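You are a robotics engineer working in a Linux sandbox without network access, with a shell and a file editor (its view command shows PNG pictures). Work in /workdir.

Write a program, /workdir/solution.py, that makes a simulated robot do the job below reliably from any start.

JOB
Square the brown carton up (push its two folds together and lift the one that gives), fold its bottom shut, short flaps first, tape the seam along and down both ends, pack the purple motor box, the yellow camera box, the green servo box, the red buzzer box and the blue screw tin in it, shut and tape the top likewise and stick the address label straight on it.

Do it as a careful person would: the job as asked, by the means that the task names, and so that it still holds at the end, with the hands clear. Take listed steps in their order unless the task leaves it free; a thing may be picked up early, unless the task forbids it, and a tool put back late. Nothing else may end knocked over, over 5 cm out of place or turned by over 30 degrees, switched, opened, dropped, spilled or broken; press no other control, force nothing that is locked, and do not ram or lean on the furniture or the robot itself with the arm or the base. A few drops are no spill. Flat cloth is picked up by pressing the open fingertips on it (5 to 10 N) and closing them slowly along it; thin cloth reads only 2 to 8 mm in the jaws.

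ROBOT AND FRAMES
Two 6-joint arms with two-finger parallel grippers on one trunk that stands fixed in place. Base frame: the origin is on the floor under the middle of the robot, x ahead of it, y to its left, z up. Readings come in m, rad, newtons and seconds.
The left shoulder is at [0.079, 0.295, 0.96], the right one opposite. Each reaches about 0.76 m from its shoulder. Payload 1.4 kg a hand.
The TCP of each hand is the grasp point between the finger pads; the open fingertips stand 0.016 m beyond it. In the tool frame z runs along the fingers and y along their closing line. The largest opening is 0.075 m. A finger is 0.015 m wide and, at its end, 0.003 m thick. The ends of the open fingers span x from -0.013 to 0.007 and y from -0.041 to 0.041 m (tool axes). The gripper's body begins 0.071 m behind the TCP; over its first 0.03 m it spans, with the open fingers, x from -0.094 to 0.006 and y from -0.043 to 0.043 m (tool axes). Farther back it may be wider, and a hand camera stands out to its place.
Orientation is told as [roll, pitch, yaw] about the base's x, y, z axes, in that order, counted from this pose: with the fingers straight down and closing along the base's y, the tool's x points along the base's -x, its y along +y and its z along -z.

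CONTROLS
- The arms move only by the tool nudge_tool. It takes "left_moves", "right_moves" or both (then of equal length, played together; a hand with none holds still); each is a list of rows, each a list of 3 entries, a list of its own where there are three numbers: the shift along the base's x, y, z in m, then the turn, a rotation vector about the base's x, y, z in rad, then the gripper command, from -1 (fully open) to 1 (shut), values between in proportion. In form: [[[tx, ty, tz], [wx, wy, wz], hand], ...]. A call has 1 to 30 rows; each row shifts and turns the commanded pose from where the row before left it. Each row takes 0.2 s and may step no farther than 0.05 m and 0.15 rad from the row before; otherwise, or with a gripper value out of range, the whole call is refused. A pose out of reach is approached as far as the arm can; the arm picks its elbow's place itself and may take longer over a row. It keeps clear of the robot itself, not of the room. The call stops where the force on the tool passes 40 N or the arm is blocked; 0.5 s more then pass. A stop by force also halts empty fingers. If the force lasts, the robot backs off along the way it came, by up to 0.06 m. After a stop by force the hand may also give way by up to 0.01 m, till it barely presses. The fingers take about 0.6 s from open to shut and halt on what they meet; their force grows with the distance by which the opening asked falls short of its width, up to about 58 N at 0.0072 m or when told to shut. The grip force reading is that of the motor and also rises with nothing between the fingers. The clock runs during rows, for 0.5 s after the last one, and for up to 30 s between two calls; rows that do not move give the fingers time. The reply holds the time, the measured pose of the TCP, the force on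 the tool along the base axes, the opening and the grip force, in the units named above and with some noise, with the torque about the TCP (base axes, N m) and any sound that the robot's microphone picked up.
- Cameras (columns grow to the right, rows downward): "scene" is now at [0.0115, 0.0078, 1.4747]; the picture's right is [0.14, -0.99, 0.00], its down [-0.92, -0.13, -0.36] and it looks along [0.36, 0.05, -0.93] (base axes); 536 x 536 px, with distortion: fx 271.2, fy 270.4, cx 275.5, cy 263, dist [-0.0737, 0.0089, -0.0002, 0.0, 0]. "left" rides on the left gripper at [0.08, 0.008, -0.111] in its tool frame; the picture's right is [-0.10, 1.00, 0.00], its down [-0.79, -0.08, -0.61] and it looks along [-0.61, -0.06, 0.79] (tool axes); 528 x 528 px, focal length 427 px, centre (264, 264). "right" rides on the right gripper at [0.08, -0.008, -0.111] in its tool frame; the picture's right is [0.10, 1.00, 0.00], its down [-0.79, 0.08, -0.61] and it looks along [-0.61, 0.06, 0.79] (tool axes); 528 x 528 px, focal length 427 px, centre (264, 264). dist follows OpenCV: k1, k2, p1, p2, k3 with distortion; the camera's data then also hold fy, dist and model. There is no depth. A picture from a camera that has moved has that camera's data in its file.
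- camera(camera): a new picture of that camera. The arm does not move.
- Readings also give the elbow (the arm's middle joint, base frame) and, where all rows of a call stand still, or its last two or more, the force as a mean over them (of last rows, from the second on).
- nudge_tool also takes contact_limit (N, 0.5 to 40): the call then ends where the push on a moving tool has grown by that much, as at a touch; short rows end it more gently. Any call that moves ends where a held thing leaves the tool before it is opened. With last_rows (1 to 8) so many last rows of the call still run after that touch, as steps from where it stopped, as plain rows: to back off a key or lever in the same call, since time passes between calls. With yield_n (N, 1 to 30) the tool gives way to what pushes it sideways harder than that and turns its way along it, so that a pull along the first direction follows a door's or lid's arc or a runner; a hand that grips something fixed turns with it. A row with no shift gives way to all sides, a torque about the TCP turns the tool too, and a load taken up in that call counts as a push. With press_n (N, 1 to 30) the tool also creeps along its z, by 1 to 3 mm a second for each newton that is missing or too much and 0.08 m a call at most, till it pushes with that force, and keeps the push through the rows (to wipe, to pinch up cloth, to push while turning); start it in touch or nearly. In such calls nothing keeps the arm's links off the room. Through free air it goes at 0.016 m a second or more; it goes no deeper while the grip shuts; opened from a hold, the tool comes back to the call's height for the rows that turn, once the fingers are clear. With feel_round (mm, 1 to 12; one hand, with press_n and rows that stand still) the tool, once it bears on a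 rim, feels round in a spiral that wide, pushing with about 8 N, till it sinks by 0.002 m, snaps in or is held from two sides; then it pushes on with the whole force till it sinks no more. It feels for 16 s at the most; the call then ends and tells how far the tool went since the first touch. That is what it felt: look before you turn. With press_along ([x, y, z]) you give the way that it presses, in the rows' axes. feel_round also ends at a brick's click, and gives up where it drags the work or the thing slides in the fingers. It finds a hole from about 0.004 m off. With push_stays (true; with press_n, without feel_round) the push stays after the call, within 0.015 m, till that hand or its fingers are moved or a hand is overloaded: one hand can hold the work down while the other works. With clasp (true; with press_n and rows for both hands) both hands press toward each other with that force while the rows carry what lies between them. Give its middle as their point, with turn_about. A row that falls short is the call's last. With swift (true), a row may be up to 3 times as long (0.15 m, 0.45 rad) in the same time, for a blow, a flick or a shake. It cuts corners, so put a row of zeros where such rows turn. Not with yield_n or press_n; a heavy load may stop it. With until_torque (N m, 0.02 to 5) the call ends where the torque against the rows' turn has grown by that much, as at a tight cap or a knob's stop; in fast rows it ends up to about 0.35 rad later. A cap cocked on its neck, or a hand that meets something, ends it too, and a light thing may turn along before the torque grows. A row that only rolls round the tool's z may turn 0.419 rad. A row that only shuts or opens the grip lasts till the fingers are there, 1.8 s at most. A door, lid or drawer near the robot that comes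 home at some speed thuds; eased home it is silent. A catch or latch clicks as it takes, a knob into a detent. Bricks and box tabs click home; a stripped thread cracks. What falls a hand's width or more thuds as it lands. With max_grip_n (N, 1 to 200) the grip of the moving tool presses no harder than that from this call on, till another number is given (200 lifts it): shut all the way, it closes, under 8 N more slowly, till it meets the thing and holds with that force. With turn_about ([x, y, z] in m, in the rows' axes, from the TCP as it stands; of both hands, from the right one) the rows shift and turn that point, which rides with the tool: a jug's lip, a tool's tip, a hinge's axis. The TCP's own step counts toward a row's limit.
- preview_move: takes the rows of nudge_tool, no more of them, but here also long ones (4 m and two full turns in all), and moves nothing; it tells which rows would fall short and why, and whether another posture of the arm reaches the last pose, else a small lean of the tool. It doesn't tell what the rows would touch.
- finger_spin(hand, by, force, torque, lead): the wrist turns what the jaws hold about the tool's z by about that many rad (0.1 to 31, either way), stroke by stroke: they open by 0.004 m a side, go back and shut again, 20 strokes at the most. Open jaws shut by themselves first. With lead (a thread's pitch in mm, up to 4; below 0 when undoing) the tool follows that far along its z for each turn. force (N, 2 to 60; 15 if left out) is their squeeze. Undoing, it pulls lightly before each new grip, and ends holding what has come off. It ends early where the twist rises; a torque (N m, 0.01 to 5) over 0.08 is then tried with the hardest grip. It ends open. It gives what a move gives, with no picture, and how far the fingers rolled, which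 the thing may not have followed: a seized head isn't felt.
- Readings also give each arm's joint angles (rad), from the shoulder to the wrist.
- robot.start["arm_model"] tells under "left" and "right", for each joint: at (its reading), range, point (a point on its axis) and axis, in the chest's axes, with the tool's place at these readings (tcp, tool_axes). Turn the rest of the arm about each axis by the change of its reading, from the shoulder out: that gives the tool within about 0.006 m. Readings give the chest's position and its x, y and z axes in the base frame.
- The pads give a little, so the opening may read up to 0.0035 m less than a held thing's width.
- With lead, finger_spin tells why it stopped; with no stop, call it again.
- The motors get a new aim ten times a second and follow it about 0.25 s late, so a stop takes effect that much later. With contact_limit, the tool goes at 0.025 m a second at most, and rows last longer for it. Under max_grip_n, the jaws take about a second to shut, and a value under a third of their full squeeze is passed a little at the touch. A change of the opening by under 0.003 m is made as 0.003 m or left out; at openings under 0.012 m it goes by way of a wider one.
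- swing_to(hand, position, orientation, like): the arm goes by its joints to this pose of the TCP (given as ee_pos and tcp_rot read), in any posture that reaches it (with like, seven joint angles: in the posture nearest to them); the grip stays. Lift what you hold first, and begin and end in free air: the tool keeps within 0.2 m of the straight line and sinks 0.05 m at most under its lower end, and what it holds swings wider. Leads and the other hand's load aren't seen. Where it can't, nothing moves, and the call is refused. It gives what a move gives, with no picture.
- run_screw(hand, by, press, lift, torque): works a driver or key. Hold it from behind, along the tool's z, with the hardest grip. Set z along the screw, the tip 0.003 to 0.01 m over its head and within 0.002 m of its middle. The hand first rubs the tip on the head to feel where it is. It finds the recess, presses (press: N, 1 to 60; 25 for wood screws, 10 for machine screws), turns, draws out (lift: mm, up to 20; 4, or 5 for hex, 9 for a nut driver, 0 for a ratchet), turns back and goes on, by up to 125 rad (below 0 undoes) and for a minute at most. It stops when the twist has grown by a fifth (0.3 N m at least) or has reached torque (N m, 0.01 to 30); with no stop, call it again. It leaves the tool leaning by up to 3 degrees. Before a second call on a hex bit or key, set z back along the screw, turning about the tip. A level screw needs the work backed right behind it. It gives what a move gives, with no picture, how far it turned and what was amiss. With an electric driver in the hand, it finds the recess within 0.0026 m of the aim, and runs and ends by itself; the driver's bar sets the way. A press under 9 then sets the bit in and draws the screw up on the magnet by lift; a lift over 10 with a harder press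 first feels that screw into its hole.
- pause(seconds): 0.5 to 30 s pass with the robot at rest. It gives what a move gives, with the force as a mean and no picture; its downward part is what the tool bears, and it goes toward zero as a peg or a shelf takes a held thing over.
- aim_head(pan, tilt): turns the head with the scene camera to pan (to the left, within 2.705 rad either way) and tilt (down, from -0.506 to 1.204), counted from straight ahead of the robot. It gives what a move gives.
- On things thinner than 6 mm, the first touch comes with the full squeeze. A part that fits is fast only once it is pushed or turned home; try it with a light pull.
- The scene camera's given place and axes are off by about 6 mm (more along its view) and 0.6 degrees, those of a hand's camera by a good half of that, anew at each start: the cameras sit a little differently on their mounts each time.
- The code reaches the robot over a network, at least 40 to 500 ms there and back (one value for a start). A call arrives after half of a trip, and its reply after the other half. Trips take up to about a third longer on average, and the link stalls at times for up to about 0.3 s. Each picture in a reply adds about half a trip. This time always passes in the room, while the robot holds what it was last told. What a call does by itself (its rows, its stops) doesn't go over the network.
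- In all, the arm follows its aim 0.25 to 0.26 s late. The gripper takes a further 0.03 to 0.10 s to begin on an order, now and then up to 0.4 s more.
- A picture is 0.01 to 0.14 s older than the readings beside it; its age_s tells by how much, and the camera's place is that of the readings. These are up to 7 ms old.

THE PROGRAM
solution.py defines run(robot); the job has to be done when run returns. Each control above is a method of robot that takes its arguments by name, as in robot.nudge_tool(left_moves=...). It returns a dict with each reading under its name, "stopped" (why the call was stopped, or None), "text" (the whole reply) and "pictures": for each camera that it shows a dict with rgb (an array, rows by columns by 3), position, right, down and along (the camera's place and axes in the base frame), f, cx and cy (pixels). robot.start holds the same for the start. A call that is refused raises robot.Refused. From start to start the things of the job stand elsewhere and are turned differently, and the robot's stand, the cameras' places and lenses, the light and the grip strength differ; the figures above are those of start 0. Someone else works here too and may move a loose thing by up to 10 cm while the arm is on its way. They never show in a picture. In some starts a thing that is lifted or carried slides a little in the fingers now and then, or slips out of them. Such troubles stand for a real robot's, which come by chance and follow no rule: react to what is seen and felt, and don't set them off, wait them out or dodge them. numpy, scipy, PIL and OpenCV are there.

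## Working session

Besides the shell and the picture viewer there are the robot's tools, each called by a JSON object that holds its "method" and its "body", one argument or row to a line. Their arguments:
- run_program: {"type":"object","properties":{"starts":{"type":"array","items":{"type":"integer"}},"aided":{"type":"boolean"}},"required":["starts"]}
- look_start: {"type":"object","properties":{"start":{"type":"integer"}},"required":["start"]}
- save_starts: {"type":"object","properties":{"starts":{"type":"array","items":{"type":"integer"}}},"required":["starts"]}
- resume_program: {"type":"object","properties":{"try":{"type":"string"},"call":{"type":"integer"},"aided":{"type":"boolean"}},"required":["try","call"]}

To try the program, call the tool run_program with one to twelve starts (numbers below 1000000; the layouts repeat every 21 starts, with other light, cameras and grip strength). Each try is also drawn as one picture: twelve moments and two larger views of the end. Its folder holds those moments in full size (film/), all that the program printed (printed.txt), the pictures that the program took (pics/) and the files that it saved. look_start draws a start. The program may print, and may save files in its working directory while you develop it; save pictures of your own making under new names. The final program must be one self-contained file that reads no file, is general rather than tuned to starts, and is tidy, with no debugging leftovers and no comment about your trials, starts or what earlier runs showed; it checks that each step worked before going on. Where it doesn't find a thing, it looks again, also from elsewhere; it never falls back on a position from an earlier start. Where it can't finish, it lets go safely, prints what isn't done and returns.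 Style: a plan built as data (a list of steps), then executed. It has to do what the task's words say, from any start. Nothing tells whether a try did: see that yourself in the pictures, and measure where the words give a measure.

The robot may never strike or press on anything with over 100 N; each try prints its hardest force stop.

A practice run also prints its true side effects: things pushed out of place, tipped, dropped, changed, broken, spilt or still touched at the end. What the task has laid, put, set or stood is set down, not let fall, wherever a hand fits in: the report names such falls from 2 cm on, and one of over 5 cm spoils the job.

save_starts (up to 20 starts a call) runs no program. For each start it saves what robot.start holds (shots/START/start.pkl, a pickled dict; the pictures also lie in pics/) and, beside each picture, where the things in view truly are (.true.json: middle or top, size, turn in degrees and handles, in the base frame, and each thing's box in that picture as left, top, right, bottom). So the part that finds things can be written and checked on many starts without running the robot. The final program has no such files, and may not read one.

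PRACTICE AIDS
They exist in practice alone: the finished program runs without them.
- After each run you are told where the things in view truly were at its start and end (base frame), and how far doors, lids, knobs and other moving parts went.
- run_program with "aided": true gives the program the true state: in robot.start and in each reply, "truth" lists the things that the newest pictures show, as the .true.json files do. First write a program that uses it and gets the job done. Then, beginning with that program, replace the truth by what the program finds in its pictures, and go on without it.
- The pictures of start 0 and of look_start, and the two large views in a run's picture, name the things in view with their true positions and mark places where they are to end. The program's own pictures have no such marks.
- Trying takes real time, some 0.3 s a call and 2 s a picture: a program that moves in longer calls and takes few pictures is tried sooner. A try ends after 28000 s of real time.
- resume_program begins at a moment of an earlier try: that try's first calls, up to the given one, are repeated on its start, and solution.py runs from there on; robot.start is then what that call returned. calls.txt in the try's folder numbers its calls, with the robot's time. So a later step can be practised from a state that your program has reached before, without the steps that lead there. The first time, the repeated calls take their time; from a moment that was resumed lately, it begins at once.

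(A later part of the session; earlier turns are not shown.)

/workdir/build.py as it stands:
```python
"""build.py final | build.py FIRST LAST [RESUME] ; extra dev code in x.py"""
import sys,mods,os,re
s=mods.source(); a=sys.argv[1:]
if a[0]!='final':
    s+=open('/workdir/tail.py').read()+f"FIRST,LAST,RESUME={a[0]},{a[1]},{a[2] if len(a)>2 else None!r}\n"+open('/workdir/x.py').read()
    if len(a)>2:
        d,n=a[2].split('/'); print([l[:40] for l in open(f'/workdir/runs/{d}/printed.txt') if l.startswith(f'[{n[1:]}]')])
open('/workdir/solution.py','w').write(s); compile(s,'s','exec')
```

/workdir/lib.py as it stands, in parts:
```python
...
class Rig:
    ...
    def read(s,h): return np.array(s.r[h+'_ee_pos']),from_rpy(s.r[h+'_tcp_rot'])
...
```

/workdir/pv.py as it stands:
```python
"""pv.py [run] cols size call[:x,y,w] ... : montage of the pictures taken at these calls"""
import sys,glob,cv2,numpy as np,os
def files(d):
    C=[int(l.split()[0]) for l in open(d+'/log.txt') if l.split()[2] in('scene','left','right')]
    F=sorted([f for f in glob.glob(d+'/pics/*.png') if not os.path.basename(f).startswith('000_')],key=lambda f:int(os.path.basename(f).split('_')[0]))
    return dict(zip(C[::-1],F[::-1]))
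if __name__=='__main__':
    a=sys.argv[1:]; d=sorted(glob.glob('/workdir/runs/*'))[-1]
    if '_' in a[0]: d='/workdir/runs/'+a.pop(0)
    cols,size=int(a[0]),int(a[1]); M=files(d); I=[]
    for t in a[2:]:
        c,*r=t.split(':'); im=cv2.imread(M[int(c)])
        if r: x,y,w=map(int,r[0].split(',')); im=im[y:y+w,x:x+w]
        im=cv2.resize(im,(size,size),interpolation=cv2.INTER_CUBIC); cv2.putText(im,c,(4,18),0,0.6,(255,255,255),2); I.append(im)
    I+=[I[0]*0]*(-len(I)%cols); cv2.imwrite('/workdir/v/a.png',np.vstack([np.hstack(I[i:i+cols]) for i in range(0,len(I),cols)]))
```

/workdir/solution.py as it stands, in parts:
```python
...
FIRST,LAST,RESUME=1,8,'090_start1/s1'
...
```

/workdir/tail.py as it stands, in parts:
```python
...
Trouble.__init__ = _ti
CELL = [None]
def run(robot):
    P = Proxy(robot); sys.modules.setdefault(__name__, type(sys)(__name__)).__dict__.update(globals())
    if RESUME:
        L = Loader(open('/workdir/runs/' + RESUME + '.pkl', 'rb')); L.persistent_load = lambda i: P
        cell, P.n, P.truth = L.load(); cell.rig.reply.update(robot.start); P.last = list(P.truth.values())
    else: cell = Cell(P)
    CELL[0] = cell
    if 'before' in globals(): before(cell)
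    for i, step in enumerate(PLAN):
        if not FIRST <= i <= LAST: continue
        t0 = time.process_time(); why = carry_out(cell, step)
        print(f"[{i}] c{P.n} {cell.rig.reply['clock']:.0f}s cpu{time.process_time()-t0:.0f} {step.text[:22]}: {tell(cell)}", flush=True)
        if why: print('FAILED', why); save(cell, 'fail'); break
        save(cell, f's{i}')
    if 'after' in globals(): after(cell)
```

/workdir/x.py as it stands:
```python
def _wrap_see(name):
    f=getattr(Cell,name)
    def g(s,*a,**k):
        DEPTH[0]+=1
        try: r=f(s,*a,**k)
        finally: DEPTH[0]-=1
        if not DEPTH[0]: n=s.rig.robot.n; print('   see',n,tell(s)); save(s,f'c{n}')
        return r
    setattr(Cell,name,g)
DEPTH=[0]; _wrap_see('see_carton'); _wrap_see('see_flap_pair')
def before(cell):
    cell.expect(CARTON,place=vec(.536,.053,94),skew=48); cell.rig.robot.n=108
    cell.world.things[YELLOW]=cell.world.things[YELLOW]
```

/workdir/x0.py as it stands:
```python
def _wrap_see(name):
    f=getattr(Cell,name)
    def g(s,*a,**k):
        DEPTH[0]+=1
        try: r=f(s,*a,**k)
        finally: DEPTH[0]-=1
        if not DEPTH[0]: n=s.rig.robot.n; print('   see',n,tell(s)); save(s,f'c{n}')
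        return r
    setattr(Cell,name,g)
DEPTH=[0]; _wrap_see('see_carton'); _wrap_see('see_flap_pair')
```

View /workdir/v/a.png

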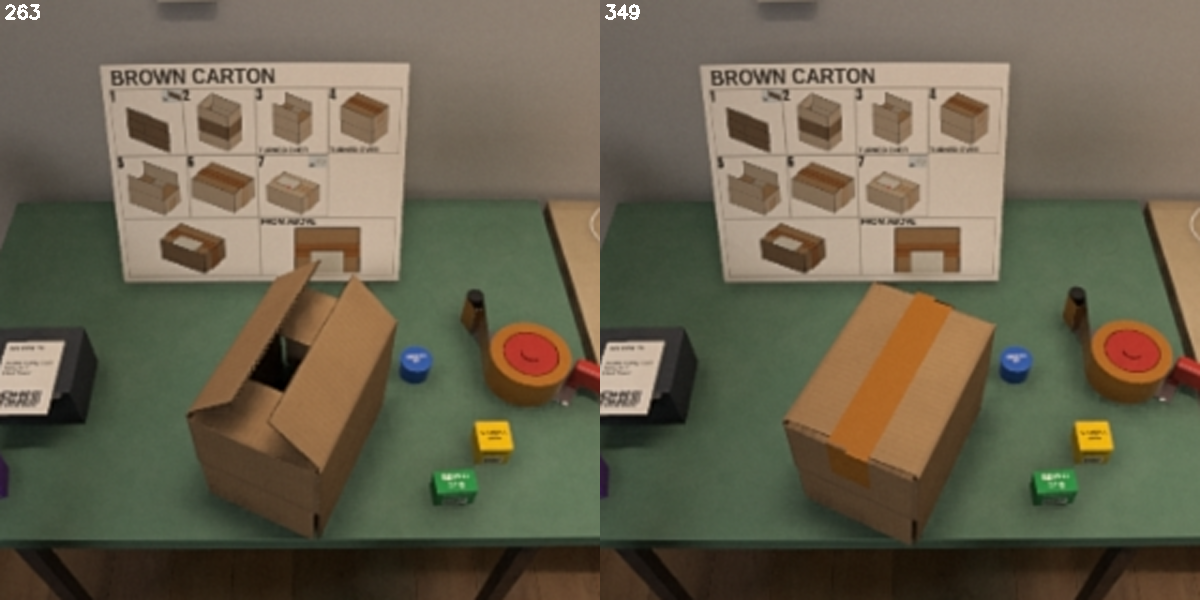

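```bash
cd /workdir
python - <<'EOF'
s=open('tail.py').read()
s=s.replace("    if RESUME:\n","    resumed = robot.start['clock'] > 1; first, last = (FIRST, LAST) if resumed or not RESUME else (0, FRESH_LAST)\n    if resumed:\n").replace("if not FIRST <= i <= LAST","if not first <= i <= last").replace("if 'before' in globals():","if 'before' in globals() and resumed:").replace("CELL = [None]","CELL = [None]; FRESH_LAST = 99")
open('tail.py','w').write(s)
EOF
cp x0.py x.py; echo "FRESH_LAST=1" >> x.py; python build.py 9 23 091_start1/s8
```

```text
['[8] c349 684s cpu5 tape the bottom: mine']
```

{"method": "resume_program", "body": {
  "try": "091_start1",
  "call": 349,
  "aided": true
}}

```text
start 1: the program ran to its end; ended at 717 s after 16 calls; force stops 0; side effects: none; picture: runs/092_start1/film.png
truly, at the start (base frame, m): brown carton middle [0.515, 0.135, 0.742], turned -90.0 degrees; purple motor box middle [0.43, 0.392, 0.764], turned 102.0 degrees; brown carton inside top [0.475, 0.135, 0.818], turned -90.0 degrees; yellow camera box middle [0.485, -0.185, 0.758], turned -88.0 degrees; green servo box middle [0.415, -0.188, 0.757], turned -86.0 degrees; red buzzer box middle [0.46, 0.448, 0.753], turned 3.0 degrees; blue screw tin middle [0.606, -0.158, 0.756], turned -83.0 degrees; address label middle [0.545, 0.345, 0.815], turned -90.0 degrees; red tape gun middle [0.564, -0.301, 0.769], turned 2.0 degrees; label feeder middle [0.571, 0.345, 0.777], turned -90.0 degrees; brown carton left bottom flap middle [0.435, 0.17, 0.748], turned to 0.0 degrees (shut 90.0, open 0.0)
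truly, at the end (base frame, m): brown carton middle [0.45, -0.124, 0.861], turned -33.0 degrees; purple motor box middle [0.43, 0.392, 0.764], turned 102.0 degrees; yellow camera box middle [0.479, -0.244, 0.758], turned -89.0 degrees; green servo box middle [0.415, -0.188, 0.757], turned -86.0 degrees; red buzzer box middle [0.46, 0.448, 0.753], turned 3.0 degrees; blue screw tin middle [0.606, -0.158, 0.756], turned -83.0 degrees; address label middle [0.545, 0.345, 0.815], turned -90.0 degrees; brown carton front bottom flap middle [0.466, -0.098, 0.93], turned to 53.3 degrees (shut 90.0, open 0.0); label feeder middle [0.571, 0.345, 0.777], turned -90.0 degrees; brown carton right bottom flap middle [0.557, -0.1, 0.901], turned to 93.2 degrees (shut 90.0, open 0.0); red tape gun middle [0.603, -0.337, 0.769], turned 60.0 degrees
truly, parts that move: brown carton left bottom flap turns from 90 (shut) to 0 (open) degrees: 0 at the start, 0 to 172 on the way, 93.6 at the end; brown carton right bottom flap turns from 90 (shut) to 0 (open) degrees: -0 at the start, -0 to 172 on the way, 93.2 at the end; brown carton back bottom flap turns from 90 (shut) to 0 (open) degrees: 0 at the start, -16.8 to 90.6 on the way, 53.4 at the end; brown carton left wall turns from 90 (shut) to 0 (open) degrees: 47.1 at the start, 47 to 106.7 on the way, 87.4 at the end; brown carton right wall turns from 90 (shut) to 0 (open) degrees: 47.1 at the start, 47 to 134.8 on the way, 87.4 at the end; brown carton right top flap turns from 90 (shut) to 0 (open) degrees: -0 at the start, -0 to -0 on the way, -0 at the end; brown carton back wall turns from 90 (shut) to 0 (open) degrees: 132.9 at the start, 45.2 to 133 on the way, 92.6 at the end; brown carton back top flap turns from 90 (shut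) to 0 (open) degrees: 0 at the start, 0 to 1.5 on the way, 0.8 at the end
   T 350 no room because of the blue screw tin ['turn_over:1827', 'need_room:1187']
   T 351 there is no place for the blue screw tin ['clear_way:2491', 'set_aside:1973']
turn the carton over: there is no place for the blue screw tin
   T 356 no room because of the blue screw tin ['turn_over:1827', 'need_room:1187']
   T 357 there is no place for the blue screw tin ['clear_way:2491', 'set_aside:1973']
turn the carton over: there is no place for the blue screw tin
   T 362 no room because of the blue screw tin ['turn_over:1827', 'need_room:1187']
   T 363 there is no place for the blue screw tin ['clear_way:2491', 'set_aside:1973']
turn the carton over: there is no place for the blue screw tin
[9] c365 717s cpu13 turn the carton over: mine 0.497,-0.056,327 sk92 fl[90 90 90 90] | true 0.493,-0.061,0.861,146 up-1.00 FT1 RW87 FB53 RB93 LB94
FAILED there is no place for the blue screw tin
```

{"method": "run_program", "body": {
  "starts": [9,13,14,16],
  "aided": true
}}

```text
start 9: the program ran to its end; ended at 305 s after 145 calls; force stops 0; side effects: none; picture: runs/093_start9/film.png
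truly, at the start (base frame, m): brown carton middle [0.435, 0.204, 0.742], turned -66.0 degrees; purple motor box middle [0.419, 0.386, 0.764], turned -52.0 degrees; brown carton inside top [0.399, 0.188, 0.818], turned -66.0 degrees; yellow camera box middle [0.61, -0.128, 0.758], turned 23.0 degrees; green servo box middle [0.35, -0.064, 0.757], turned 24.0 degrees; red buzzer box middle [0.353, 0.484, 0.753], turned 173.0 degrees; blue screw tin middle [0.511, -0.141, 0.756], turned -111.0 degrees; address label middle [0.546, 0.415, 0.815], turned -75.0 degrees; red tape gun middle [0.546, -0.264, 0.769], turned 3.0 degrees; brown carton left bottom flap middle [0.348, 0.203, 0.748], turned to 0.0 degrees (shut 90.0, open 0.0)
truly, at the end (base frame, m): brown carton middle [0.48, 0.103, 0.742], turned -89.0 degrees; purple motor box middle [0.343, 0.389, 0.764], turned -74.0 degrees; yellow camera box middle [0.61, -0.128, 0.758], turned 23.0 degrees; green servo box middle [0.348, -0.066, 0.757], turned 25.0 degrees; red buzzer box middle [0.353, 0.484, 0.753], turned 173.0 degrees; blue screw tin middle [0.511, -0.141, 0.756], turned -111.0 degrees; address label middle [0.546, 0.415, 0.815], turned -75.0 degrees; brown carton left bottom flap middle [0.398, 0.216, 0.819], turned to 0.2 degrees (shut 90.0, open 0.0); brown carton left wall middle [0.478, 0.217, 0.819], turned to 92.1 degrees (shut 90.0, open 0.0); brown carton back bottom flap middle [0.396, 0.107, 0.895], turned to 0.0 degrees (shut 90.0, open 0.0); label feeder middle [0.571, 0.422, 0.777], turned -75.0 degrees; brown carton back wall middle [0.48, 0.108, 0.895], turned to 87.9 degrees (shut 90.0, open 0.0); red tape gun middle [0.546, -0.264, 0.769], turned 3.0 degrees; brown carton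 back top flap middle [0.564, 0.11, 0.895], turned to 0.0 degrees (shut 90.0, open 0.0)
truly, parts that move: brown carton left bottom flap turns from 90 (shut) to 0 (open) degrees: 0 at the start, 0 to 0.4 on the way, 0.2 at the end; brown carton left wall turns from 90 (shut) to 0 (open) degrees: 2 at the start, 2 to 108.7 on the way, 92.1 at the end; brown carton left top flap turns from 90 (shut) to 0 (open) degrees: 0 at the start, 0 to 0 on the way, 0 at the end; brown carton front bottom flap turns from 90 (shut) to 0 (open) degrees: 0 at the start, -0.1 to 0.4 on the way, -0 at the end; brown carton front top flap turns from 90 (shut) to 0 (open) degrees: 0 at the start, 0 to 0.1 on the way, 0 at the end; brown carton back bottom flap turns from 90 (shut) to 0 (open) degrees: 0 at the start, 0 to 0 on the way, 0 at the end; brown carton back wall turns from 90 (shut) to 0 (open) degrees: 178 at the start, 45.2 to 178 on the way, 87.9 at the end; brown carton right wall turns from 90 (shut) to 0 (open) degrees: 2 at the start, 2 to 134.8 on the way, 92.1 at the end
[0] c45 111s cpu16 find the things and ca: mine 0.447,0.200,114 sk2 fl[0 0 0 0] | true [0.435, 0.204] 114 BW178
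   see 47 mine 0.447,0.200,114 sk2 fl[0 0 0 0] | true [0.435, 0.204] 114 LW2
   see 79 mine 0.443,0.211,116 sk50 fl[0 0 0 0] | true [0.432, 0.215] 117 BW130 LW50
   T 79 no room because of the purple motor box ['square_up:1554', 'push_carton:1538']
   see 97 mine 0.443,0.212,116 sk50 fl[0 0 0 0] | true [0.432, 0.215] 117 BW130 LW50
   see 116 mine 0.492,0.099,90 sk43 fl[0 0 0 0] | true [0.481, 0.103] 91 LW44
   see 145 mine 0.491,0.103,91 sk90 fl[0 0 0 0] | true [0.48, 0.103] 91 BW88 LW92
[1] c145 305s cpu7 square the carton up: mine 0.491,0.103,91 sk90 fl[0 0 0 0] | true [0.48, 0.103] 91 BW88 LW92

start 13: the program ran to its end; ended at 564 s after 351 calls; force stops 11, the hardest at 51 N; side effects: none; picture: runs/093_start13/film.png
truly, at the start (base frame, m): brown carton middle [0.447, 0.064, 0.742], turned -1.0 degrees; purple motor box middle [0.41, 0.235, 0.764], turned -100.0 degrees; brown carton inside top [0.446, 0.024, 0.818], turned -1.0 degrees; yellow camera box middle [0.556, -0.156, 0.758], turned -144.0 degrees; green servo box middle [0.37, -0.131, 0.757], turned 28.0 degrees; red buzzer box middle [0.351, 0.365, 0.753], turned 135.0 degrees; blue screw tin middle [0.474, -0.138, 0.756], turned 6.0 degrees; address label middle [0.512, 0.328, 0.815], turned -98.0 degrees; brown carton left top flap middle [0.414, 0.144, 0.748], turned to 0.0 degrees (shut 90.0, open 0.0); brown carton front top flap middle [0.449, 0.147, 0.742], turned to 0.0 degrees (shut 90.0, open 0.0); brown carton left wall middle [0.412, 0.064, 0.748], turned to 2.0 degrees (shut 90.0, open 0.0); label feeder middle [0.538, 0.325, 0.777], turned -98.0 degrees; red tape gun middle [0.517, -0.306, 0.769], turned 1.0 degrees; brown carton left bottom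 flap middle [0.41, -0.015, 0.748], turned to 0.0 degrees (shut 90.0, open 0.0); brown carton back top flap middle [0.599, 0.144, 0.751], turned to 0.0 degrees (shut 90.0, open 0.0); brown carton front bottom flap middle [0.445, -0.02, 0.742], turned to 0.0 degrees (shut 90.0, open 0.0)
truly, at the end (base frame, m): brown carton middle [0.601, 0.132, 0.742], turned -89.0 degrees; purple motor box middle [0.351, 0.279, 0.764], turned -94.0 degrees; brown carton inside top [0.561, 0.131, 0.818], turned -89.0 degrees; yellow camera box middle [0.366, -0.215, 0.758], turned -166.0 degrees; green servo box middle [0.37, -0.131, 0.757], turned 28.0 degrees; red buzzer box middle [0.351, 0.365, 0.753], turned 135.0 degrees; blue screw tin middle [0.441, -0.202, 0.756], turned 5.0 degrees; brown carton front bottom flap middle [0.517, 0.13, 0.742], turned to 0.7 degrees (shut 90.0, open 0.0); brown carton left bottom flap middle [0.52, 0.166, 0.748], turned to -0.3 degrees (shut 90.0, open 0.0); red tape gun middle [0.518, -0.306, 0.769], turned 2.0 degrees; brown carton back bottom flap middle [0.52, -0.019, 0.751], turned to 0.4 degrees (shut 90.0, open 0.0); brown carton right bottom flap middle [0.525, -0.054, 0.744], turned to 0.0 degrees (shut 90.0, open 0.0); brown carton right wall middle [0.605, -0.053, 0.744], turned to 2.0 degrees (shut 90.0, open 0.0); brown carton left wall middle [0.6, 0.167, 0.748], turned to 2.0 degrees (shut 90.0, open 0.0); brown carton back wall middle [0.604, -0.018, 0.751], turned to 178.0 degrees (shut 90.0, open 0.0); brown carton right top flap middle [0.685, -0.051, 0.745], turned to 0.5 degrees (shut 90.0, open 0.0)
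truly, parts that move: brown carton left top flap turns from 90 (shut) to 0 (open) degrees: 0 at the start, -0.1 to 0.4 on the way, -0.1 at the end; brown carton front top flap turns from 90 (shut) to 0 (open) degrees: 0 at the start, 0 to 0.6 on the way, 0.5 at the end; brown carton left wall turns from 90 (shut) to 0 (open) degrees: 2 at the start, 2 to 4.6 on the way, 2 at the end; brown carton left bottom flap turns from 90 (shut) to 0 (open) degrees: 0 at the start, -0.3 to 0.6 on the way, -0.3 at the end; brown carton back top flap turns from 90 (shut) to 0 (open) degrees: 0 at the start, -0.2 to 0.5 on the way, -0.2 at the end; brown carton front bottom flap turns from 90 (shut) to 0 (open) degrees: 0 at the start, -0.4 to 0.7 on the way, 0.7 at the end; brown carton back wall turns from 90 (shut) to 0 (open) degrees: 178 at the start, 175.4 to 178 on the way, 178 at the end; brown carton right top flap turns from 90 (shut) to 0 (open) degrees: -0 at the start, -0.1 to 0.6 on the way, 0.5 at the end

   ! 158 ['square_up:1554', 'push_carton:1541'] stopped in row 5 (left hand): the force on the tool passed its limit a 
   ! 159 ['square_up:1554', 'push_carton:1541'] stopped in row 4 (left hand): the force on the tool passed its limit a 
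   see 162 mine 0.476,0.111,143 sk2 fl[0 0 0 0] | true [0.447, 0.064] 179 LW2
   T 162 no room because of the yellow camera box ['square_up:1554', 'push_carton:1537', 'need_room:1187']
   see 180 mine 0.476,0.111,143 sk2 fl[0 0 0 0] | true [0.447, 0.064] 179 LW2
   see 190 mine 0.473,0.108,141 sk2 fl[0 0 0 0] | true [0.447, 0.064] 179 LW2
   see 200 mine 0.482,0.102,139 sk2 fl[0 0 0 0] | true [0.447, 0.064] 179 LW2
   ! 206 ['square_up:1554', 'push_carton:1541'] stopped in row 3 (left hand): the force on the tool passed its limit a 
   ! 207 ['square_up:1554', 'push_carton:1541'] stopped in row 5 (left hand): the force on the tool passed its limit a 
   ! 208 ['square_up:1554', 'push_carton:1541'] stopped in row 6 (left hand): the force on the tool passed its limit a 
   ! 209 ['square_up:1554', 'push_carton:1541'] stopped in row 6 (left hand): the force on the tool passed its limit a 
   ! 210 ['square_up:1554', 'push_carton:1541'] stopped in row 7 (left hand): the force on the tool passed its limit a 
   see 213 mine 0.489,0.100,136 sk2 fl[0 0 0 0] | true [0.447, 0.064] 179 LW2
   T 213 no room because of the blue screw tin ['square_up:1554', 'push_carton:1537', 'need_room:1187']
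   see 231 mine 0.489,0.100,136 sk2 fl[0 0 0 0] | true [0.447, 0.064] 179 LW2
   see 245 mine 0.531,0.081,113 sk2 fl[0 0 0 0] | true [0.447, 0.064] 179 
   T 245 no room because of the yellow camera box ['square_up:1554', 'push_carton:1537', 'need_room:1187']
   see 263 mine 0.531,0.081,113 sk2 fl[0 0 0 0] | true [0.447, 0.064] 179 
   see 274 mine 0.577,0.085,93 sk2 fl[0 0 0 0] | true [0.447, 0.064] 179 
   T 293 the carton does not open ['square_up:1552', 'lift_fold:1481']
square the carton up: the carton does not open
   see 301 mine 0.587,0.098,93 sk2 fl[0 0 0 0] | true [0.579, 0.099] 93 
   T 320 the carton does not open ['square_up:1552', 'lift_fold:1481']
square the carton up: the carton does not open
   see 328 mine 0.601,0.107,91 sk2 fl[0 0 0 0] | true [0.592, 0.107] 91 
   T 347 the carton does not open ['square_up:1552', 'lift_fold:1481']
square the carton up: the carton does not open
[1] c351 564s cpu23 square the carton up: mine 0.600,0.106,91 sk2 fl[0 0 0 0] | true [0.599, 0.133] 91 RT1 BW177 LW3
FAILED the carton does not open

start 14: the program ran to its end; ended at 289 s after 151 calls; force stops 0; side effects: none; picture: runs/093_start14/film.png
truly, at the start (base frame, m): brown carton middle [0.522, 0.197, 0.742], turned -89.0 degrees; purple motor box middle [0.363, 0.324, 0.764], turned 102.0 degrees; brown carton inside top [0.483, 0.196, 0.818], turned -89.0 degrees; yellow camera box middle [0.425, -0.132, 0.758], turned -61.0 degrees; green servo box middle [0.352, -0.12, 0.757], turned -99.0 degrees; red buzzer box middle [0.39, 0.408, 0.753], turned 59.0 degrees; blue screw tin middle [0.587, -0.126, 0.756], turned 89.0 degrees; address label middle [0.509, 0.421, 0.815], turned -120.0 degrees; brown carton back bottom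 flap middle [0.442, 0.045, 0.751], turned to 0.0 degrees (shut 90.0, open 0.0); brown carton right bottom flap middle [0.447, 0.01, 0.744], turned to -0.0 degrees (shut 90.0, open 0.0); brown carton left bottom flap middle [0.442, 0.23, 0.748], turned to 0.0 degrees (shut 90.0, open 0.0); brown carton front bottom flap middle [0.439, 0.194, 0.742], turned to 0.0 degrees (shut 90.0, open 0.0); brown carton back wall middle [0.526, 0.047, 0.751], turned to 178.0 degrees (shut 90.0, open 0.0); brown carton left wall middle [0.521, 0.232, 0.748], turned to 2.0 degrees (shut 90.0, open 0.0); label feeder middle [0.532, 0.408, 0.777], turned -120.0 degrees; red tape gun middle [0.485, -0.253, 0.769], turned 0.0 degrees
truly, at the end (base frame, m): brown carton middle [0.531, 0.104, 0.742], turned -75.0 degrees; purple motor box middle [0.347, 0.49, 0.764], turned 122.0 degrees; brown carton inside top [0.493, 0.094, 0.818], turned -75.0 degrees; yellow camera box middle [0.425, -0.132, 0.758], turned -61.0 degrees; green servo box middle [0.352, -0.12, 0.757], turned -99.0 degrees; red buzzer box middle [0.39, 0.408, 0.753], turned 59.0 degrees; blue screw tin middle [0.587, -0.126, 0.756], turned 89.0 degrees; address label middle [0.509, 0.421, 0.815], turned -120.0 degrees; label feeder middle [0.532, 0.408, 0.777], turned -120.0 degrees; red tape gun middle [0.485, -0.253, 0.769], turned 0.0 degrees; brown carton left bottom flap middle [0.441, 0.131, 0.788], turned to 0.6 degrees (shut 90.0, open 0.0)
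truly, parts that move: brown carton back bottom flap turns from 90 (shut) to 0 (open) degrees: 0 at the start, 0 to 0 on the way, 0 at the end; brown carton right bottom flap turns from 90 (shut) to 0 (open) degrees: -0 at the start, -0 to -0 on the way, 0 at the end; brown carton left bottom flap turns from 90 (shut) to 0 (open) degrees: 0 at the start, 0 to 0.6 on the way, 0.6 at the end; brown carton front bottom flap turns from 90 (shut) to 0 (open) degrees: 0 at the start, -0.9 to 0 on the way, 0 at the end; brown carton back wall turns from 90 (shut) to 0 (open) degrees: 178 at the start, 90.2 to 178 on the way, 145.1 at the end; brown carton left wall turns from 90 (shut) to 0 (open) degrees: 2 at the start, 2 to 89.8 on the way, 34.9 at the end; brown carton back top flap turns from 90 (shut) to 0 (open) degrees: 0 at the start, 0 to 0 on the way, 0 at the end; brown carton left top flap turns from 90 (shut) to 0 (open) degrees: 0 at the start, 0 to 0 on the way, 0 at the end
[0] c46 115s cpu15 find the things and ca: mine 0.531,0.197,92 sk2 fl[0 0 0 0] | true [0.522, 0.197] 91 BW178 LW2
   see 48 mine 0.532,0.197,92 sk2 fl[0 0 0 0] | true [0.522, 0.197] 91 LW2
   T 67 the carton does not open ['square_up:1552', 'lift_fold:1481']
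square the carton up: the carton does not open
   see 75 mine 0.543,0.208,90 sk2 fl[0 0 0 0] | true [0.533, 0.207] 90 LW2
   see 106 mine 0.547,0.212,92 sk39 fl[0 0 0 0] | true [0.536, 0.212] 92 BW141 LW39 LB1
   T 106 no room because of the purple motor box ['square_up:1554', 'push_carton:1538']
   see 124 mine 0.547,0.213,92 sk39 fl[0 0 0 0] | true [0.536, 0.212] 92 BW141 LW39 LB1
   see 141 mine 0.541,0.105,105 sk35 fl[0 0 0 0] | true [0.531, 0.104] 105 LW35 LB1
   T 141 no room because of the blue screw tin ['square_up:1551', 'plan_opening:1447']
   T 142 there is no place for the blue screw tin ['clear_way:2491', 'set_aside:1973']
square the carton up: there is no place for the blue screw tin
   see 148 mine 0.540,0.104,105 sk35 fl[0 0 0 0] | true [0.531, 0.104] 105 LW35 LB1
   T 148 no room because of the blue screw tin ['square_up:1551', 'plan_opening:1447']
   T 149 there is no place for the blue screw tin ['clear_way:2491', 'set_aside:1973']
square the carton up: there is no place for the blue screw tin
[1] c151 289s cpu14 square the carton up: mine 0.541,0.104,105 sk35 fl[0 0 0 0] | true [0.531, 0.104] 105 LW35 LB1
FAILED there is no place for the blue screw tin

start 16: the program ran to its end; ended at 296 s after 136 calls; force stops 0; side effects: none; picture: runs/093_start16/film.png
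truly, at the start (base frame, m): brown carton middle [0.487, 0.057, 0.742], turned -88.0 degrees; purple motor box middle [0.42, 0.286, 0.764], turned 125.0 degrees; brown carton inside top [0.447, 0.056, 0.818], turned -88.0 degrees; yellow camera box middle [0.451, -0.23, 0.758], turned -90.0 degrees; green servo box middle [0.368, -0.249, 0.757], turned -179.0 degrees; red buzzer box middle [0.37, 0.361, 0.753], turned 6.0 degrees; blue screw tin middle [0.546, -0.227, 0.756], turned -80.0 degrees; address label middle [0.523, 0.32, 0.815], turned -66.0 degrees; brown carton left bottom flap middle [0.406, 0.09, 0.748], turned to 0.0 degrees (shut 90.0, open 0.0); brown carton front bottom flap middle [0.403, 0.055, 0.742], turned to 0.0 degrees (shut 90.0, open 0.0); brown carton left wall middle [0.486, 0.092, 0.748], turned to 2.0 degrees (shut 90.0, open 0.0); brown carton back bottom flap middle [0.407, -0.095, 0.751], turned to 0.0 degrees (shut 90.0, open 0.0); brown carton left top flap middle [0.566, 0.094, 0.748], turned to 0.0 degrees (shut 90.0, open 0.0); brown carton front top flap middle [0.571, 0.059, 0.742], turned to 0.0 degrees (shut 90.0, open 0.0); brown carton right bottom flap middle [0.412, -0.13, 0.744], turned to -0.0 degrees (shut 90.0, open 0.0); brown carton back wall middle [0.491, -0.093, 0.751], turned to 178.0 degrees (shut 90.0, open 0.0)
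truly, at the end (base frame, m): brown carton middle [0.488, 0.035, 0.742], turned -88.0 degrees; purple motor box middle [0.42, 0.286, 0.764], turned 125.0 degrees; yellow camera box middle [0.516, -0.285, 0.758], turned -87.0 degrees; green servo box middle [0.368, -0.249, 0.757], turned -179.0 degrees; red buzzer box middle [0.37, 0.361, 0.753], turned 6.0 degrees; blue screw tin middle [0.431, -0.324, 0.756], turned -82.0 degrees; address label middle [0.523, 0.32, 0.815], turned -66.0 degrees; label feeder middle [0.547, 0.331, 0.777], turned -66.0 degrees; brown carton left bottom flap middle [0.403, 0.145, 0.819], turned to 0.2 degrees (shut 90.0, open 0.0); brown carton right bottom flap middle [0.413, -0.079, 0.819], turned to -0.0 degrees (shut 90.0, open 0.0); brown carton back bottom flap middle [0.404, 0.034, 0.895], turned to 0.0 degrees (shut 90.0, open 0.0); brown carton left top flap middle [0.563, 0.152, 0.819], turned to -0.0 degrees (shut 90.0, open 0.0); red tape gun middle [0.626, -0.359, 0.769], turned 8.0 degrees; brown carton back wall middle [0.488, 0.037, 0.895], turned to 89.2 degrees (shut 90.0, open 0.0); brown carton right wall middle [0.492, -0.075, 0.819], turned to 90.8 degrees (shut 90.0, open 0.0)
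truly, parts that move: brown carton left bottom flap turns from 90 (shut) to 0 (open) degrees: 0 at the start, 0 to 0.2 on the way, 0.2 at the end; brown carton front bottom flap turns from 90 (shut) to 0 (open) degrees: 0 at the start, 0 to 1.7 on the way, -0 at the end; brown carton left wall turns from 90 (shut) to 0 (open) degrees: 2 at the start, 2 to 134.1 on the way, 90.8 at the end; brown carton back bottom flap turns from 90 (shut) to 0 (open) degrees: 0 at the start, 0 to 0 on the way, 0 at the end; brown carton left top flap turns from 90 (shut) to 0 (open) degrees: 0 at the start, 0 to 0 on the way, -0 at the end; brown carton front top flap turns from 90 (shut) to 0 (open) degrees: 0 at the start, 0 to 0 on the way, 0 at the end; brown carton right bottom flap turns from 90 (shut) to 0 (open) degrees: -0 at the start, -0 to -0 on the way, -0 at the end; brown carton back wall turns from 90 (shut) to 0 (open) degrees: 178 at the start, 45.9 to 178 on the way, 89.2 at the end
[0] c44 102s cpu13 find the things and ca: mine 0.487,0.058,92 sk2 fl[0 0 0 0] | true [0.487, 0.057] 92 BW178 LW2
   see 46 mine 0.487,0.058,92 sk2 fl[0 0 0 0] | true [0.487, 0.057] 92 
   T 46 no room because of the blue screw tin ['square_up:1551', 'plan_opening:1447']
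   see 64 mine 0.487,0.058,92 sk2 fl[0 0 0 0] | true [0.487, 0.057] 92 
   see 98 mine 0.486,0.073,95 sk83 fl[0 0 0 0] | true [0.486, 0.071] 95 BW97
   see 110 mine 0.489,0.036,93 sk76 fl[0 0 0 0] | true [0.489, 0.035] 93 RW76 LW76
   see 136 mine 0.488,0.037,93 sk91 fl[0 0 0 0] | true [0.488, 0.035] 92 BW89 RW91
[1] c136 295s cpu8 square the carton up: mine 0.488,0.037,93 sk91 fl[0 0 0 0] | true [0.488, 0.035] 92 BW89 RW91
```

```bash
cd /workdir; for d in runs/092* runs/093*; do echo $d $(stat -c '%y' $d/solution.py | cut -c12-19) $(ls -l --time-style=+%T $d/*.pkl | awk '{print $6,$7}' | sed 's/runs.*\///' | sort | sed -n '1p;$p'); done; cat runs/092_start1/log.txt | cut -c1-140; head -12 runs/093_start13/printed.txt | cut -c1-200
```

```text
runs/092_start1 02:25:49 02:40:06 fail.pkl 02:40:06 fail.pkl
runs/093_start13 02:42:13 02:45:31 s0.pkl 02:56:33 fail.pkl
runs/093_start14 02:42:10 02:45:33 s0.pkl 02:50:28 fail.pkl
runs/093_start16 02:42:13 02:45:07 s0.pkl 02:50:14 s1.pkl
runs/093_start9 02:42:13 02:45:32 s0.pkl 02:50:42 s1.pkl
350 0 scene turn_over:1816/look:1267   
351 0 scene clear_way:2489/look:1267   
352 693 4 let_go_safely:2484 lF[-3 -2 -4] o0.0 339.6,423.0,333.4  
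353 695 4 let_go_safely:2484 rF[-3  2 -3] o49.8 343.3,-418.7,337.1  
354 696 3 park:1210/travel:1203 lF[4 2 2] o0.0 335.5,418.6,295.9  
355 698 3 park:1210/travel:1203 rF[ 3 -1  3] o49.8 334.7,-417.6,294.7  
356 0 scene turn_over:1816/look:1267   
357 0 scene clear_way:2489/look:1267   
358 704 4 let_go_safely:2484 lF[-3 -1 -4] o0.0 340.2,421.0,337.6  
359 706 4 let_go_safely:2484 rF[-2  2 -4] o49.8 340.1,-420.4,336.4  
360 708 3 park:1210/travel:1203 lF[3 2 4] o0.0 337.8,419.6,296.7  
361 709 3 park:1210/travel:1203 rF[ 4 -2  3] o49.8 338.3,-419.6,296.6  
362 0 scene turn_over:1816/look:1267   
363 0 scene clear_way:2489/look:1267   
364 715 4 let_go_safely:2484 lF[-2 -2 -4] o0.0 343.7,423.0,338.1  
365 717 4 let_go_safely:2484 rF[-3  2 -4] o49.8 344.7,-422.3,337.8  
[0] c47 109s cpu15 find the things and ca: mine 0.454,0.063,179 sk2 fl[0 0 0 0] | true [0.447, 0.064] 179 BW178 LW2
   see 49 mine 0.454,0.064,178 sk3 fl[0 0 0 0] | true [0.447, 0.064] 179 
   T 49 no room because of the purple motor box ['square_up:1554', 'push_carton:1537', 'need_room:1187']
   see 67 mine 0.454,0.064,178 sk3 fl[0 0 0 0] | true [0.447, 0.064] 179 
   see 79 mine 0.454,0.136,153 sk2 fl[0 0 0 0] | true [0.447, 0.064] 179 LW2
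   see 90 mine 0.470,0.130,151 sk2 fl[0 0 0 0] | true [0.447, 0.064] 179 LW2
   see 100 mine 0.475,0.129,152 sk2 fl[0 0 0 0] | true [0.447, 0.064] 179 LW2
   see 110 mine 0.472,0.122,152 sk2 fl[0 0 0 0] | true [0.447, 0.064] 179 LW2
   see 120 mine 0.476,0.124,150 sk2 fl[0 0 0 0] | true [0.447, 0.064] 179 LW2
   see 130 mine 0.481,0.124,148 sk2 fl[0 0 0 0] | true [0.447, 0.064] 179 LW2
   see 140 mine 0.482,0.125,148 sk2 fl[0 0 0 0] | true [0.447, 0.064] 179 LW2
   see 150 mine 0.478,0.116,150 sk2 fl[0 0 0 0] | true [0.447, 0.064] 179 LW2
```

View /workdir/runs/092_start1/film.png

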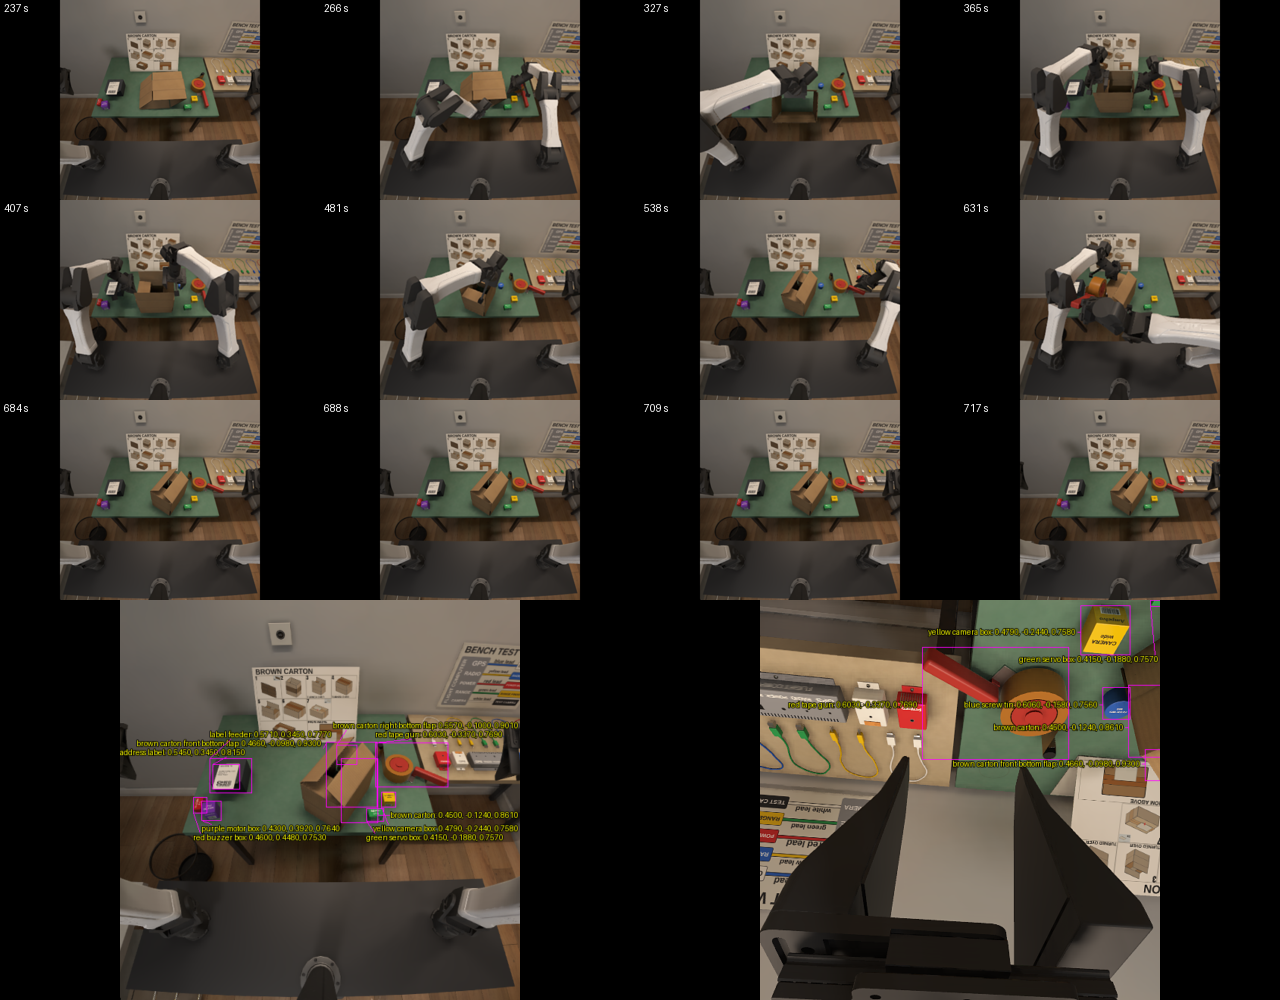

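```bash
cd /workdir
awk '$1>=48 && $1<=100' runs/093_start14/log.txt | cut -c1-150 | sed 's/square_up:[0-9]*\///' | grep -v "park:"; echo; awk '$1>=274 && $1<=296' runs/093_start13/log.txt | cut -c1-150 | sed 's/square_up:[0-9]*\///'; python pv.py 093_start14 3 440 52 66:150,80,240 67 79 93:150,80,240 94
```

```text
48 0 scene g:2603/see_carton:1313   
49 131 17 lift_fold:1463/travel:1203 rF[-6 -1  3] o0.0 510.4,-80.7,45.0  
50 135 17 lift_fold:1464/travel:1203 lF[0 1 2] o0.0 397.8,177.5,30.1  
51 0 scene lift_fold:1465/confirm:1282   
52 0 left lift_fold:1465/confirm:1282   
53 137 3 lift_fold:1467/hold_flap_down:1454 lF[-2  2  3] o0.0 398.5,178.7,7.1  
54 138 1 lift_fold:1467/hold_flap_down:1454 lF[-2  1  1] o0.0 402.4,174.6,9.3  
55 138 1 lift_fold:1467/hold_flap_down:1454 lF[-3  2  3] o0.0 405.6,177.0,8.4  
56 139 1 lift_fold:1467/hold_flap_down:1454 lF[-3  2  2] o0.0 410.5,177.1,8.5  
57 140 1 lift_fold:1467/hold_flap_down:1454 lF[-4  2  2] o0.0 414.2,177.9,9.3  
58 142 6 lift_fold:1467/hold_flap_down:1456 lF[-5  1  9] o0.0 422.3,178.2,7.5  
59 144 10 lift_fold:1467/hold_flap_down:1457 lF[-2  2  5] o0.0 413.2,176.3,-1.6  
60 146 4 lift_fold:1470 rF[-1  0  0] o0.0 510.4,-81.9,16.3  
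61 147 2 lift_fold:1471 rF[-5 -3  4] o0.0 508.5,-78.8,0.5  
62 148 3 lift_fold:1474 rF[-6 -2  3] o0.0 508.7,-54.0,0.9  
63 149 4 lift_fold:1474 rF[ 6  1 -3] o0.0 509.9,-51.1,22.9  
64 151 4 lift_fold:1474 rF[ 0  0 -2] o0.0 512.6,-41.3,48.6  
65 152 4 lift_fold:1474 rF[ 0  1 -3] o0.0 512.0,-26.8,73.3  
66 0 scene lift_fold:1479   
67 0 left lift_fold:1479   
68 155 10 lift_fold:1486 rF[ 6  0 -3] o0.0 505.6,-90.0,48.2  
69 157 6 lift_fold:1487 lF[ 2  0 -3] o0.0 399.2,174.4,40.7  
70 158 4 let_go_safely:2484 lF[ 1  1 -3] o0.0 398.2,173.6,80.8  
71 160 4 let_go_safely:2484 rF[ 2  0 -4] o0.0 503.6,-91.8,85.4  
74 0 scene look:1267   
75 0 scene g:2603/see_carton:1313   
76 172 17 lift_fold:1463/travel:1203 rF[-3 -1  2] o0.0 509.3,-69.8,46.3  
77 176 16 lift_fold:1464/travel:1203 lF[0 0 2] o0.0 404.6,194.5,29.0  
78 0 scene lift_fold:1465/confirm:1282   
79 0 left lift_fold:1465/confirm:1282   
80 178 3 lift_fold:1467/hold_flap_down:1454 lF[0 1 3] o0.0 406.0,194.6,8.0  
81 178 1 lift_fold:1467/hold_flap_down:1454 lF[-4  2  2] o0.0 412.3,192.5,9.3  
82 179 1 lift_fold:1467/hold_flap_down:1454 lF[-2  1  2] o0.0 417.4,192.9,8.6  
83 180 1 lift_fold:1467/hold_flap_down:1454 lF[-3  0  2] o0.0 421.0,192.8,8.5  
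84 181 1 lift_fold:1467/hold_flap_down:1454 lF[-4  1  1] o0.0 424.1,192.9,8.4  
85 183 6 lift_fold:1467/hold_flap_down:1456 lF[-6  0  7] o0.0 427.8,195.4,2.0  
86 185 9 lift_fold:1467/hold_flap_down:1457 lF[-3  0  9] o0.0 426.8,194.4,1.0  
87 186 4 lift_fold:1470 rF[-1  0  2] o0.0 509.5,-70.7,17.7  
88 188 3 lift_fold:1471 rF[-6 -1  3] o0.0 510.6,-67.2,0.7  
89 189 3 lift_fold:1474 rF[-6 -9  5] o0.0 513.0,-48.1,0.1  
90 190 4 lift_fold:1474 rF[ 7 -2 -4] o0.0 514.0,-47.8,13.6  
91 191 3 lift_fold:1474 rF[ 1 -5 -4] o0.0 518.4,-38.3,38.5  
92 192 3 lift_fold:1474 rF[ 1 -8 -2] o0.0 517.7,-29.5,60.3  
93 0 scene lift_fold:1479   
94 0 left lift_fold:1479   
95 194 3 lift_fold:1474 rF[ 1 -6 -2] o0.0 516.2,-13.4,81.6  
96 195 3 lift_fold:1474 rF[ 1 -4 -2] o0.0 515.5,6.3,99.7  
97 197 3 lift_fold:1474 rF[-6 -3 -3] o0.0 514.9,28.6,118.4  
98 198 2 lift_fold:1476 rF[-7 -5 -1] o0.0 513.8,50.5,130.4  
99 199 2 lift_fold:1476 rF[-7 -6  1] o0.0 512.9,74.0,137.3  
100 200 2 lift_fold:1476 rF[-8 -6 -1] o0.0 511.7,97.2,140.2  

274 0 scene g:2603/see_carton:1313   
275 457 16 lift_fold:1463/travel:1203 rF[-9  1  1] o0.0 576.0,-195.7,45.4  
276 461 17 lift_fold:1464/travel:1203 lF[-2  2  3] o0.0 446.3,62.4,27.8  
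277 0 scene lift_fold:1465/confirm:1282   
278 0 left lift_fold:1465/confirm:1282   
279 462 3 lift_fold:1467/hold_flap_down:1454 lF[-3  3  3] o0.0 447.0,63.3,5.6  
280 463 1 lift_fold:1467/hold_flap_down:1454 lF[-2  1  0] o0.0 450.5,60.5,7.7  
281 464 1 lift_fold:1467/hold_flap_down:1454 lF[-3  3  2] o0.0 452.8,62.8,8.3  
282 464 1 lift_fold:1467/hold_flap_down:1454 lF[-3  3  3] o0.0 457.5,62.6,10.4  
283 465 1 lift_fold:1467/hold_flap_down:1454 lF[-5  2  5] o0.0 460.2,62.9,9.2  
284 467 6 lift_fold:1467/hold_flap_down:1456 lF[-6  2  8] o0.2 469.1,64.1,7.9  
285 469 9 lift_fold:1467/hold_flap_down:1457 lF[-5  0 12] o0.5 468.7,63.7,6.1  
286 471 4 lift_fold:1470 rF[-1  0  3] o0.0 576.9,-196.4,17.8  
287 472 3 lift_fold:1471 rF[0 1 5] o0.0 576.7,-187.0,4.0  
288 473 3 lift_fold:1474 rF[ 5 -6  6] o0.0 575.0,-172.9,-0.8  
289 474 4 lift_fold:1474 rF[-7 -2  0] o0.0 581.4,-172.1,17.2  
290 476 4 lift_fold:1474 rF[-8 -3  1] o0.0 584.3,-166.8,38.2  
291 477 4 lift_fold:1474 rF[ 2 -6 -3] o0.0 583.5,-157.6,56.2  
292 0 scene lift_fold:1479   
293 0 left lift_fold:1479   
294 480 10 lift_fold:1486 rF[ 4  0 -2] o0.0 568.9,-197.1,51.9  
295 482 6 lift_fold:1487 lF[ 3 -2 -3] o0.0 448.5,59.0,35.4  
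296 483 4 let_go_safely:2484 lF[ 2 -1 -2] o0.0 447.4,60.9,74.2  
```

```bash
cd /workdir; awk '($1>=67 && $1<=100) || ($1>=150 && $1<=162)' runs/093_start13/log.txt | cut -c1-130 | sed 's/square_up:[0-9]*\///' | grep -v "park:"; for r in 093_start9 093_start16 090_start1; do echo $r; grep hold_flap runs/$r/log.txt | head -7 | awk '{printf "%s  ", $NF}'; echo; done; python pv.py 093_start13 4 330 67:150,80,260 79:150,80,260 90:150,80,260 100:150,80,260 162:150,80,260 213:150,80,260 245:150,80,260 274:150,80,260
```

```text
67 0 scene g:2603/see_carton:1313   
68 150 16 push_carton:1539/travel:1203 rF[0 1 2] o0.0 367.5,-68.0,37.2  
69 0 scene push_carton:1540/confirm:1282   
70 151 1 push_carton:1541 rF[-4 -2  1] o0.0 368.6,-67.7,37.1  
71 152 3 push_carton:1541 rF[ 0 -1  2] o0.0 369.4,-65.3,2.0  
72 153 1 push_carton:1541 rF[-3 -2  2] o0.0 372.0,-55.7,0.3  
73 154 4 push_carton:1541 rF[ 4 -6  9] o0.0 357.3,-32.4,-0.6  
74 156 5 push_carton:1541 rF[-3 -3  2] o0.0 342.3,30.9,2.5  
75 157 3 push_carton:1541 rF[-3 -5  5] o0.0 338.8,60.6,2.6  
76 157 1 push_carton:1541 rF[4 2 6] o0.0 339.5,59.6,2.5  
77 159 3 push_carton:1541 rF[ 2  4 -1] o0.0 334.7,48.7,30.5  
79 0 scene g:2603/see_carton:1313   
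80 169 21 push_carton:1539/travel:1203 lF[-1  0  2] o0.0 348.2,211.3,36.0  
81 0 scene push_carton:1540/confirm:1282   
82 170 1 push_carton:1541 lF[0 1 3] o0.0 348.5,210.3,35.7  
83 171 3 push_carton:1541 lF[ 0 -1  2] o0.0 348.2,210.3,1.3  
84 172 1 push_carton:1541 lF[-3  1  2] o0.0 364.4,203.1,1.9  
85 172 1 push_carton:1541 lF[-4  0  1] o0.0 368.7,204.8,0.6  
86 173 2 push_carton:1541 lF[-4  1  2] o0.0 384.0,202.9,0.3  
87 174 1 push_carton:1541 lF[ 2 -3 -3] o0.0 378.4,206.2,-0.1  
88 176 4 push_carton:1541 lF[ 0  0 -3] o0.0 377.2,206.5,35.0  
90 0 scene g:2603/see_carton:1313   
91 186 21 push_carton:1539/travel:1203 lF[2 0 1] o0.0 356.2,189.6,36.3  
92 0 scene push_carton:1540/confirm:1282   
93 187 1 push_carton:1541 lF[1 0 1] o0.0 357.3,189.9,36.4  
94 188 3 push_carton:1541 lF[-1 -1  2] o0.0 359.4,190.7,1.0  
95 189 1 push_carton:1541 lF[-2  1  2] o0.0 373.2,183.5,0.0  
96 189 1 push_carton:1541 lF[-3  1  1] o0.0 377.2,180.6,0.7  
97 190 1 push_carton:1541 lF[ 2 -2 -1] o0.0 369.8,185.4,0.1  
98 191 3 push_carton:1541 lF[ 0  0 -3] o0.0 370.7,185.3,35.5  
100 0 scene g:2603/see_carton:1313   
150 0 scene g:2603/see_carton:1313   
151 281 19 push_carton:1539/travel:1203 lF[-11   4  10] o0.0 677.2,157.2,42.8  
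152 0 scene push_carton:1540/confirm:1282   
153 282 1 push_carton:1541 lF[-10   4  12] o0.0 677.2,157.1,42.6  
154 284 4 push_carton:1541 lF[ 7  1 14] o3.0 679.7,163.4,35.5 stopped in row 4 (left hand): the force on the tool p
155 285 6 push_carton:1541 lF[ 6  0 15] o0.0 680.9,166.7,31.6 stopped in row 5 (left hand): the force on the tool p
156 287 7 push_carton:1541 lF[6 2 7] o0.0 678.6,142.7,2.7 stopped in row 6 (left hand): the force on the tool passe
157 288 5 push_carton:1541 lF[4 3 8] o0.0 679.1,140.5,2.1 stopped in row 5 (left hand): the force on the tool passe
158 290 5 push_carton:1541 lF[8 0 5] o0.0 680.8,138.4,3.0 stopped in row 5 (left hand): the force on the tool passe
159 291 4 push_carton:1541 lF[7 3 5] o0.0 684.8,132.2,2.9 stopped in row 4 (left hand): the force on the tool passe
160 293 4 push_carton:1541 lF[-7  2  1] o0.0 683.6,95.3,21.5  
162 0 scene g:2603/see_carton:1313   
093_start9
331.1,132.6,6.7  334.4,129.1,8.0  336.7,133.4,8.0  339.9,135.7,7.9  344.5,138.1,8.7  349.4,139.3,3.5  348.5,138.4,0.4  
093_start16
353.6,38.1,7.4  356.2,36.2,8.5  361.1,36.8,8.6  364.5,38.1,8.9  368.5,38.7,8.4  374.7,40.0,2.5  371.9,37.1,-0.3  
090_start1
380.3,123.6,9.0  381.6,124.3,7.7  389.5,122.2,9.8  392.0,124.9,8.7  397.1,124.6,9.4  400.8,125.4,2.9  399.8,124.6,1.2  
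```

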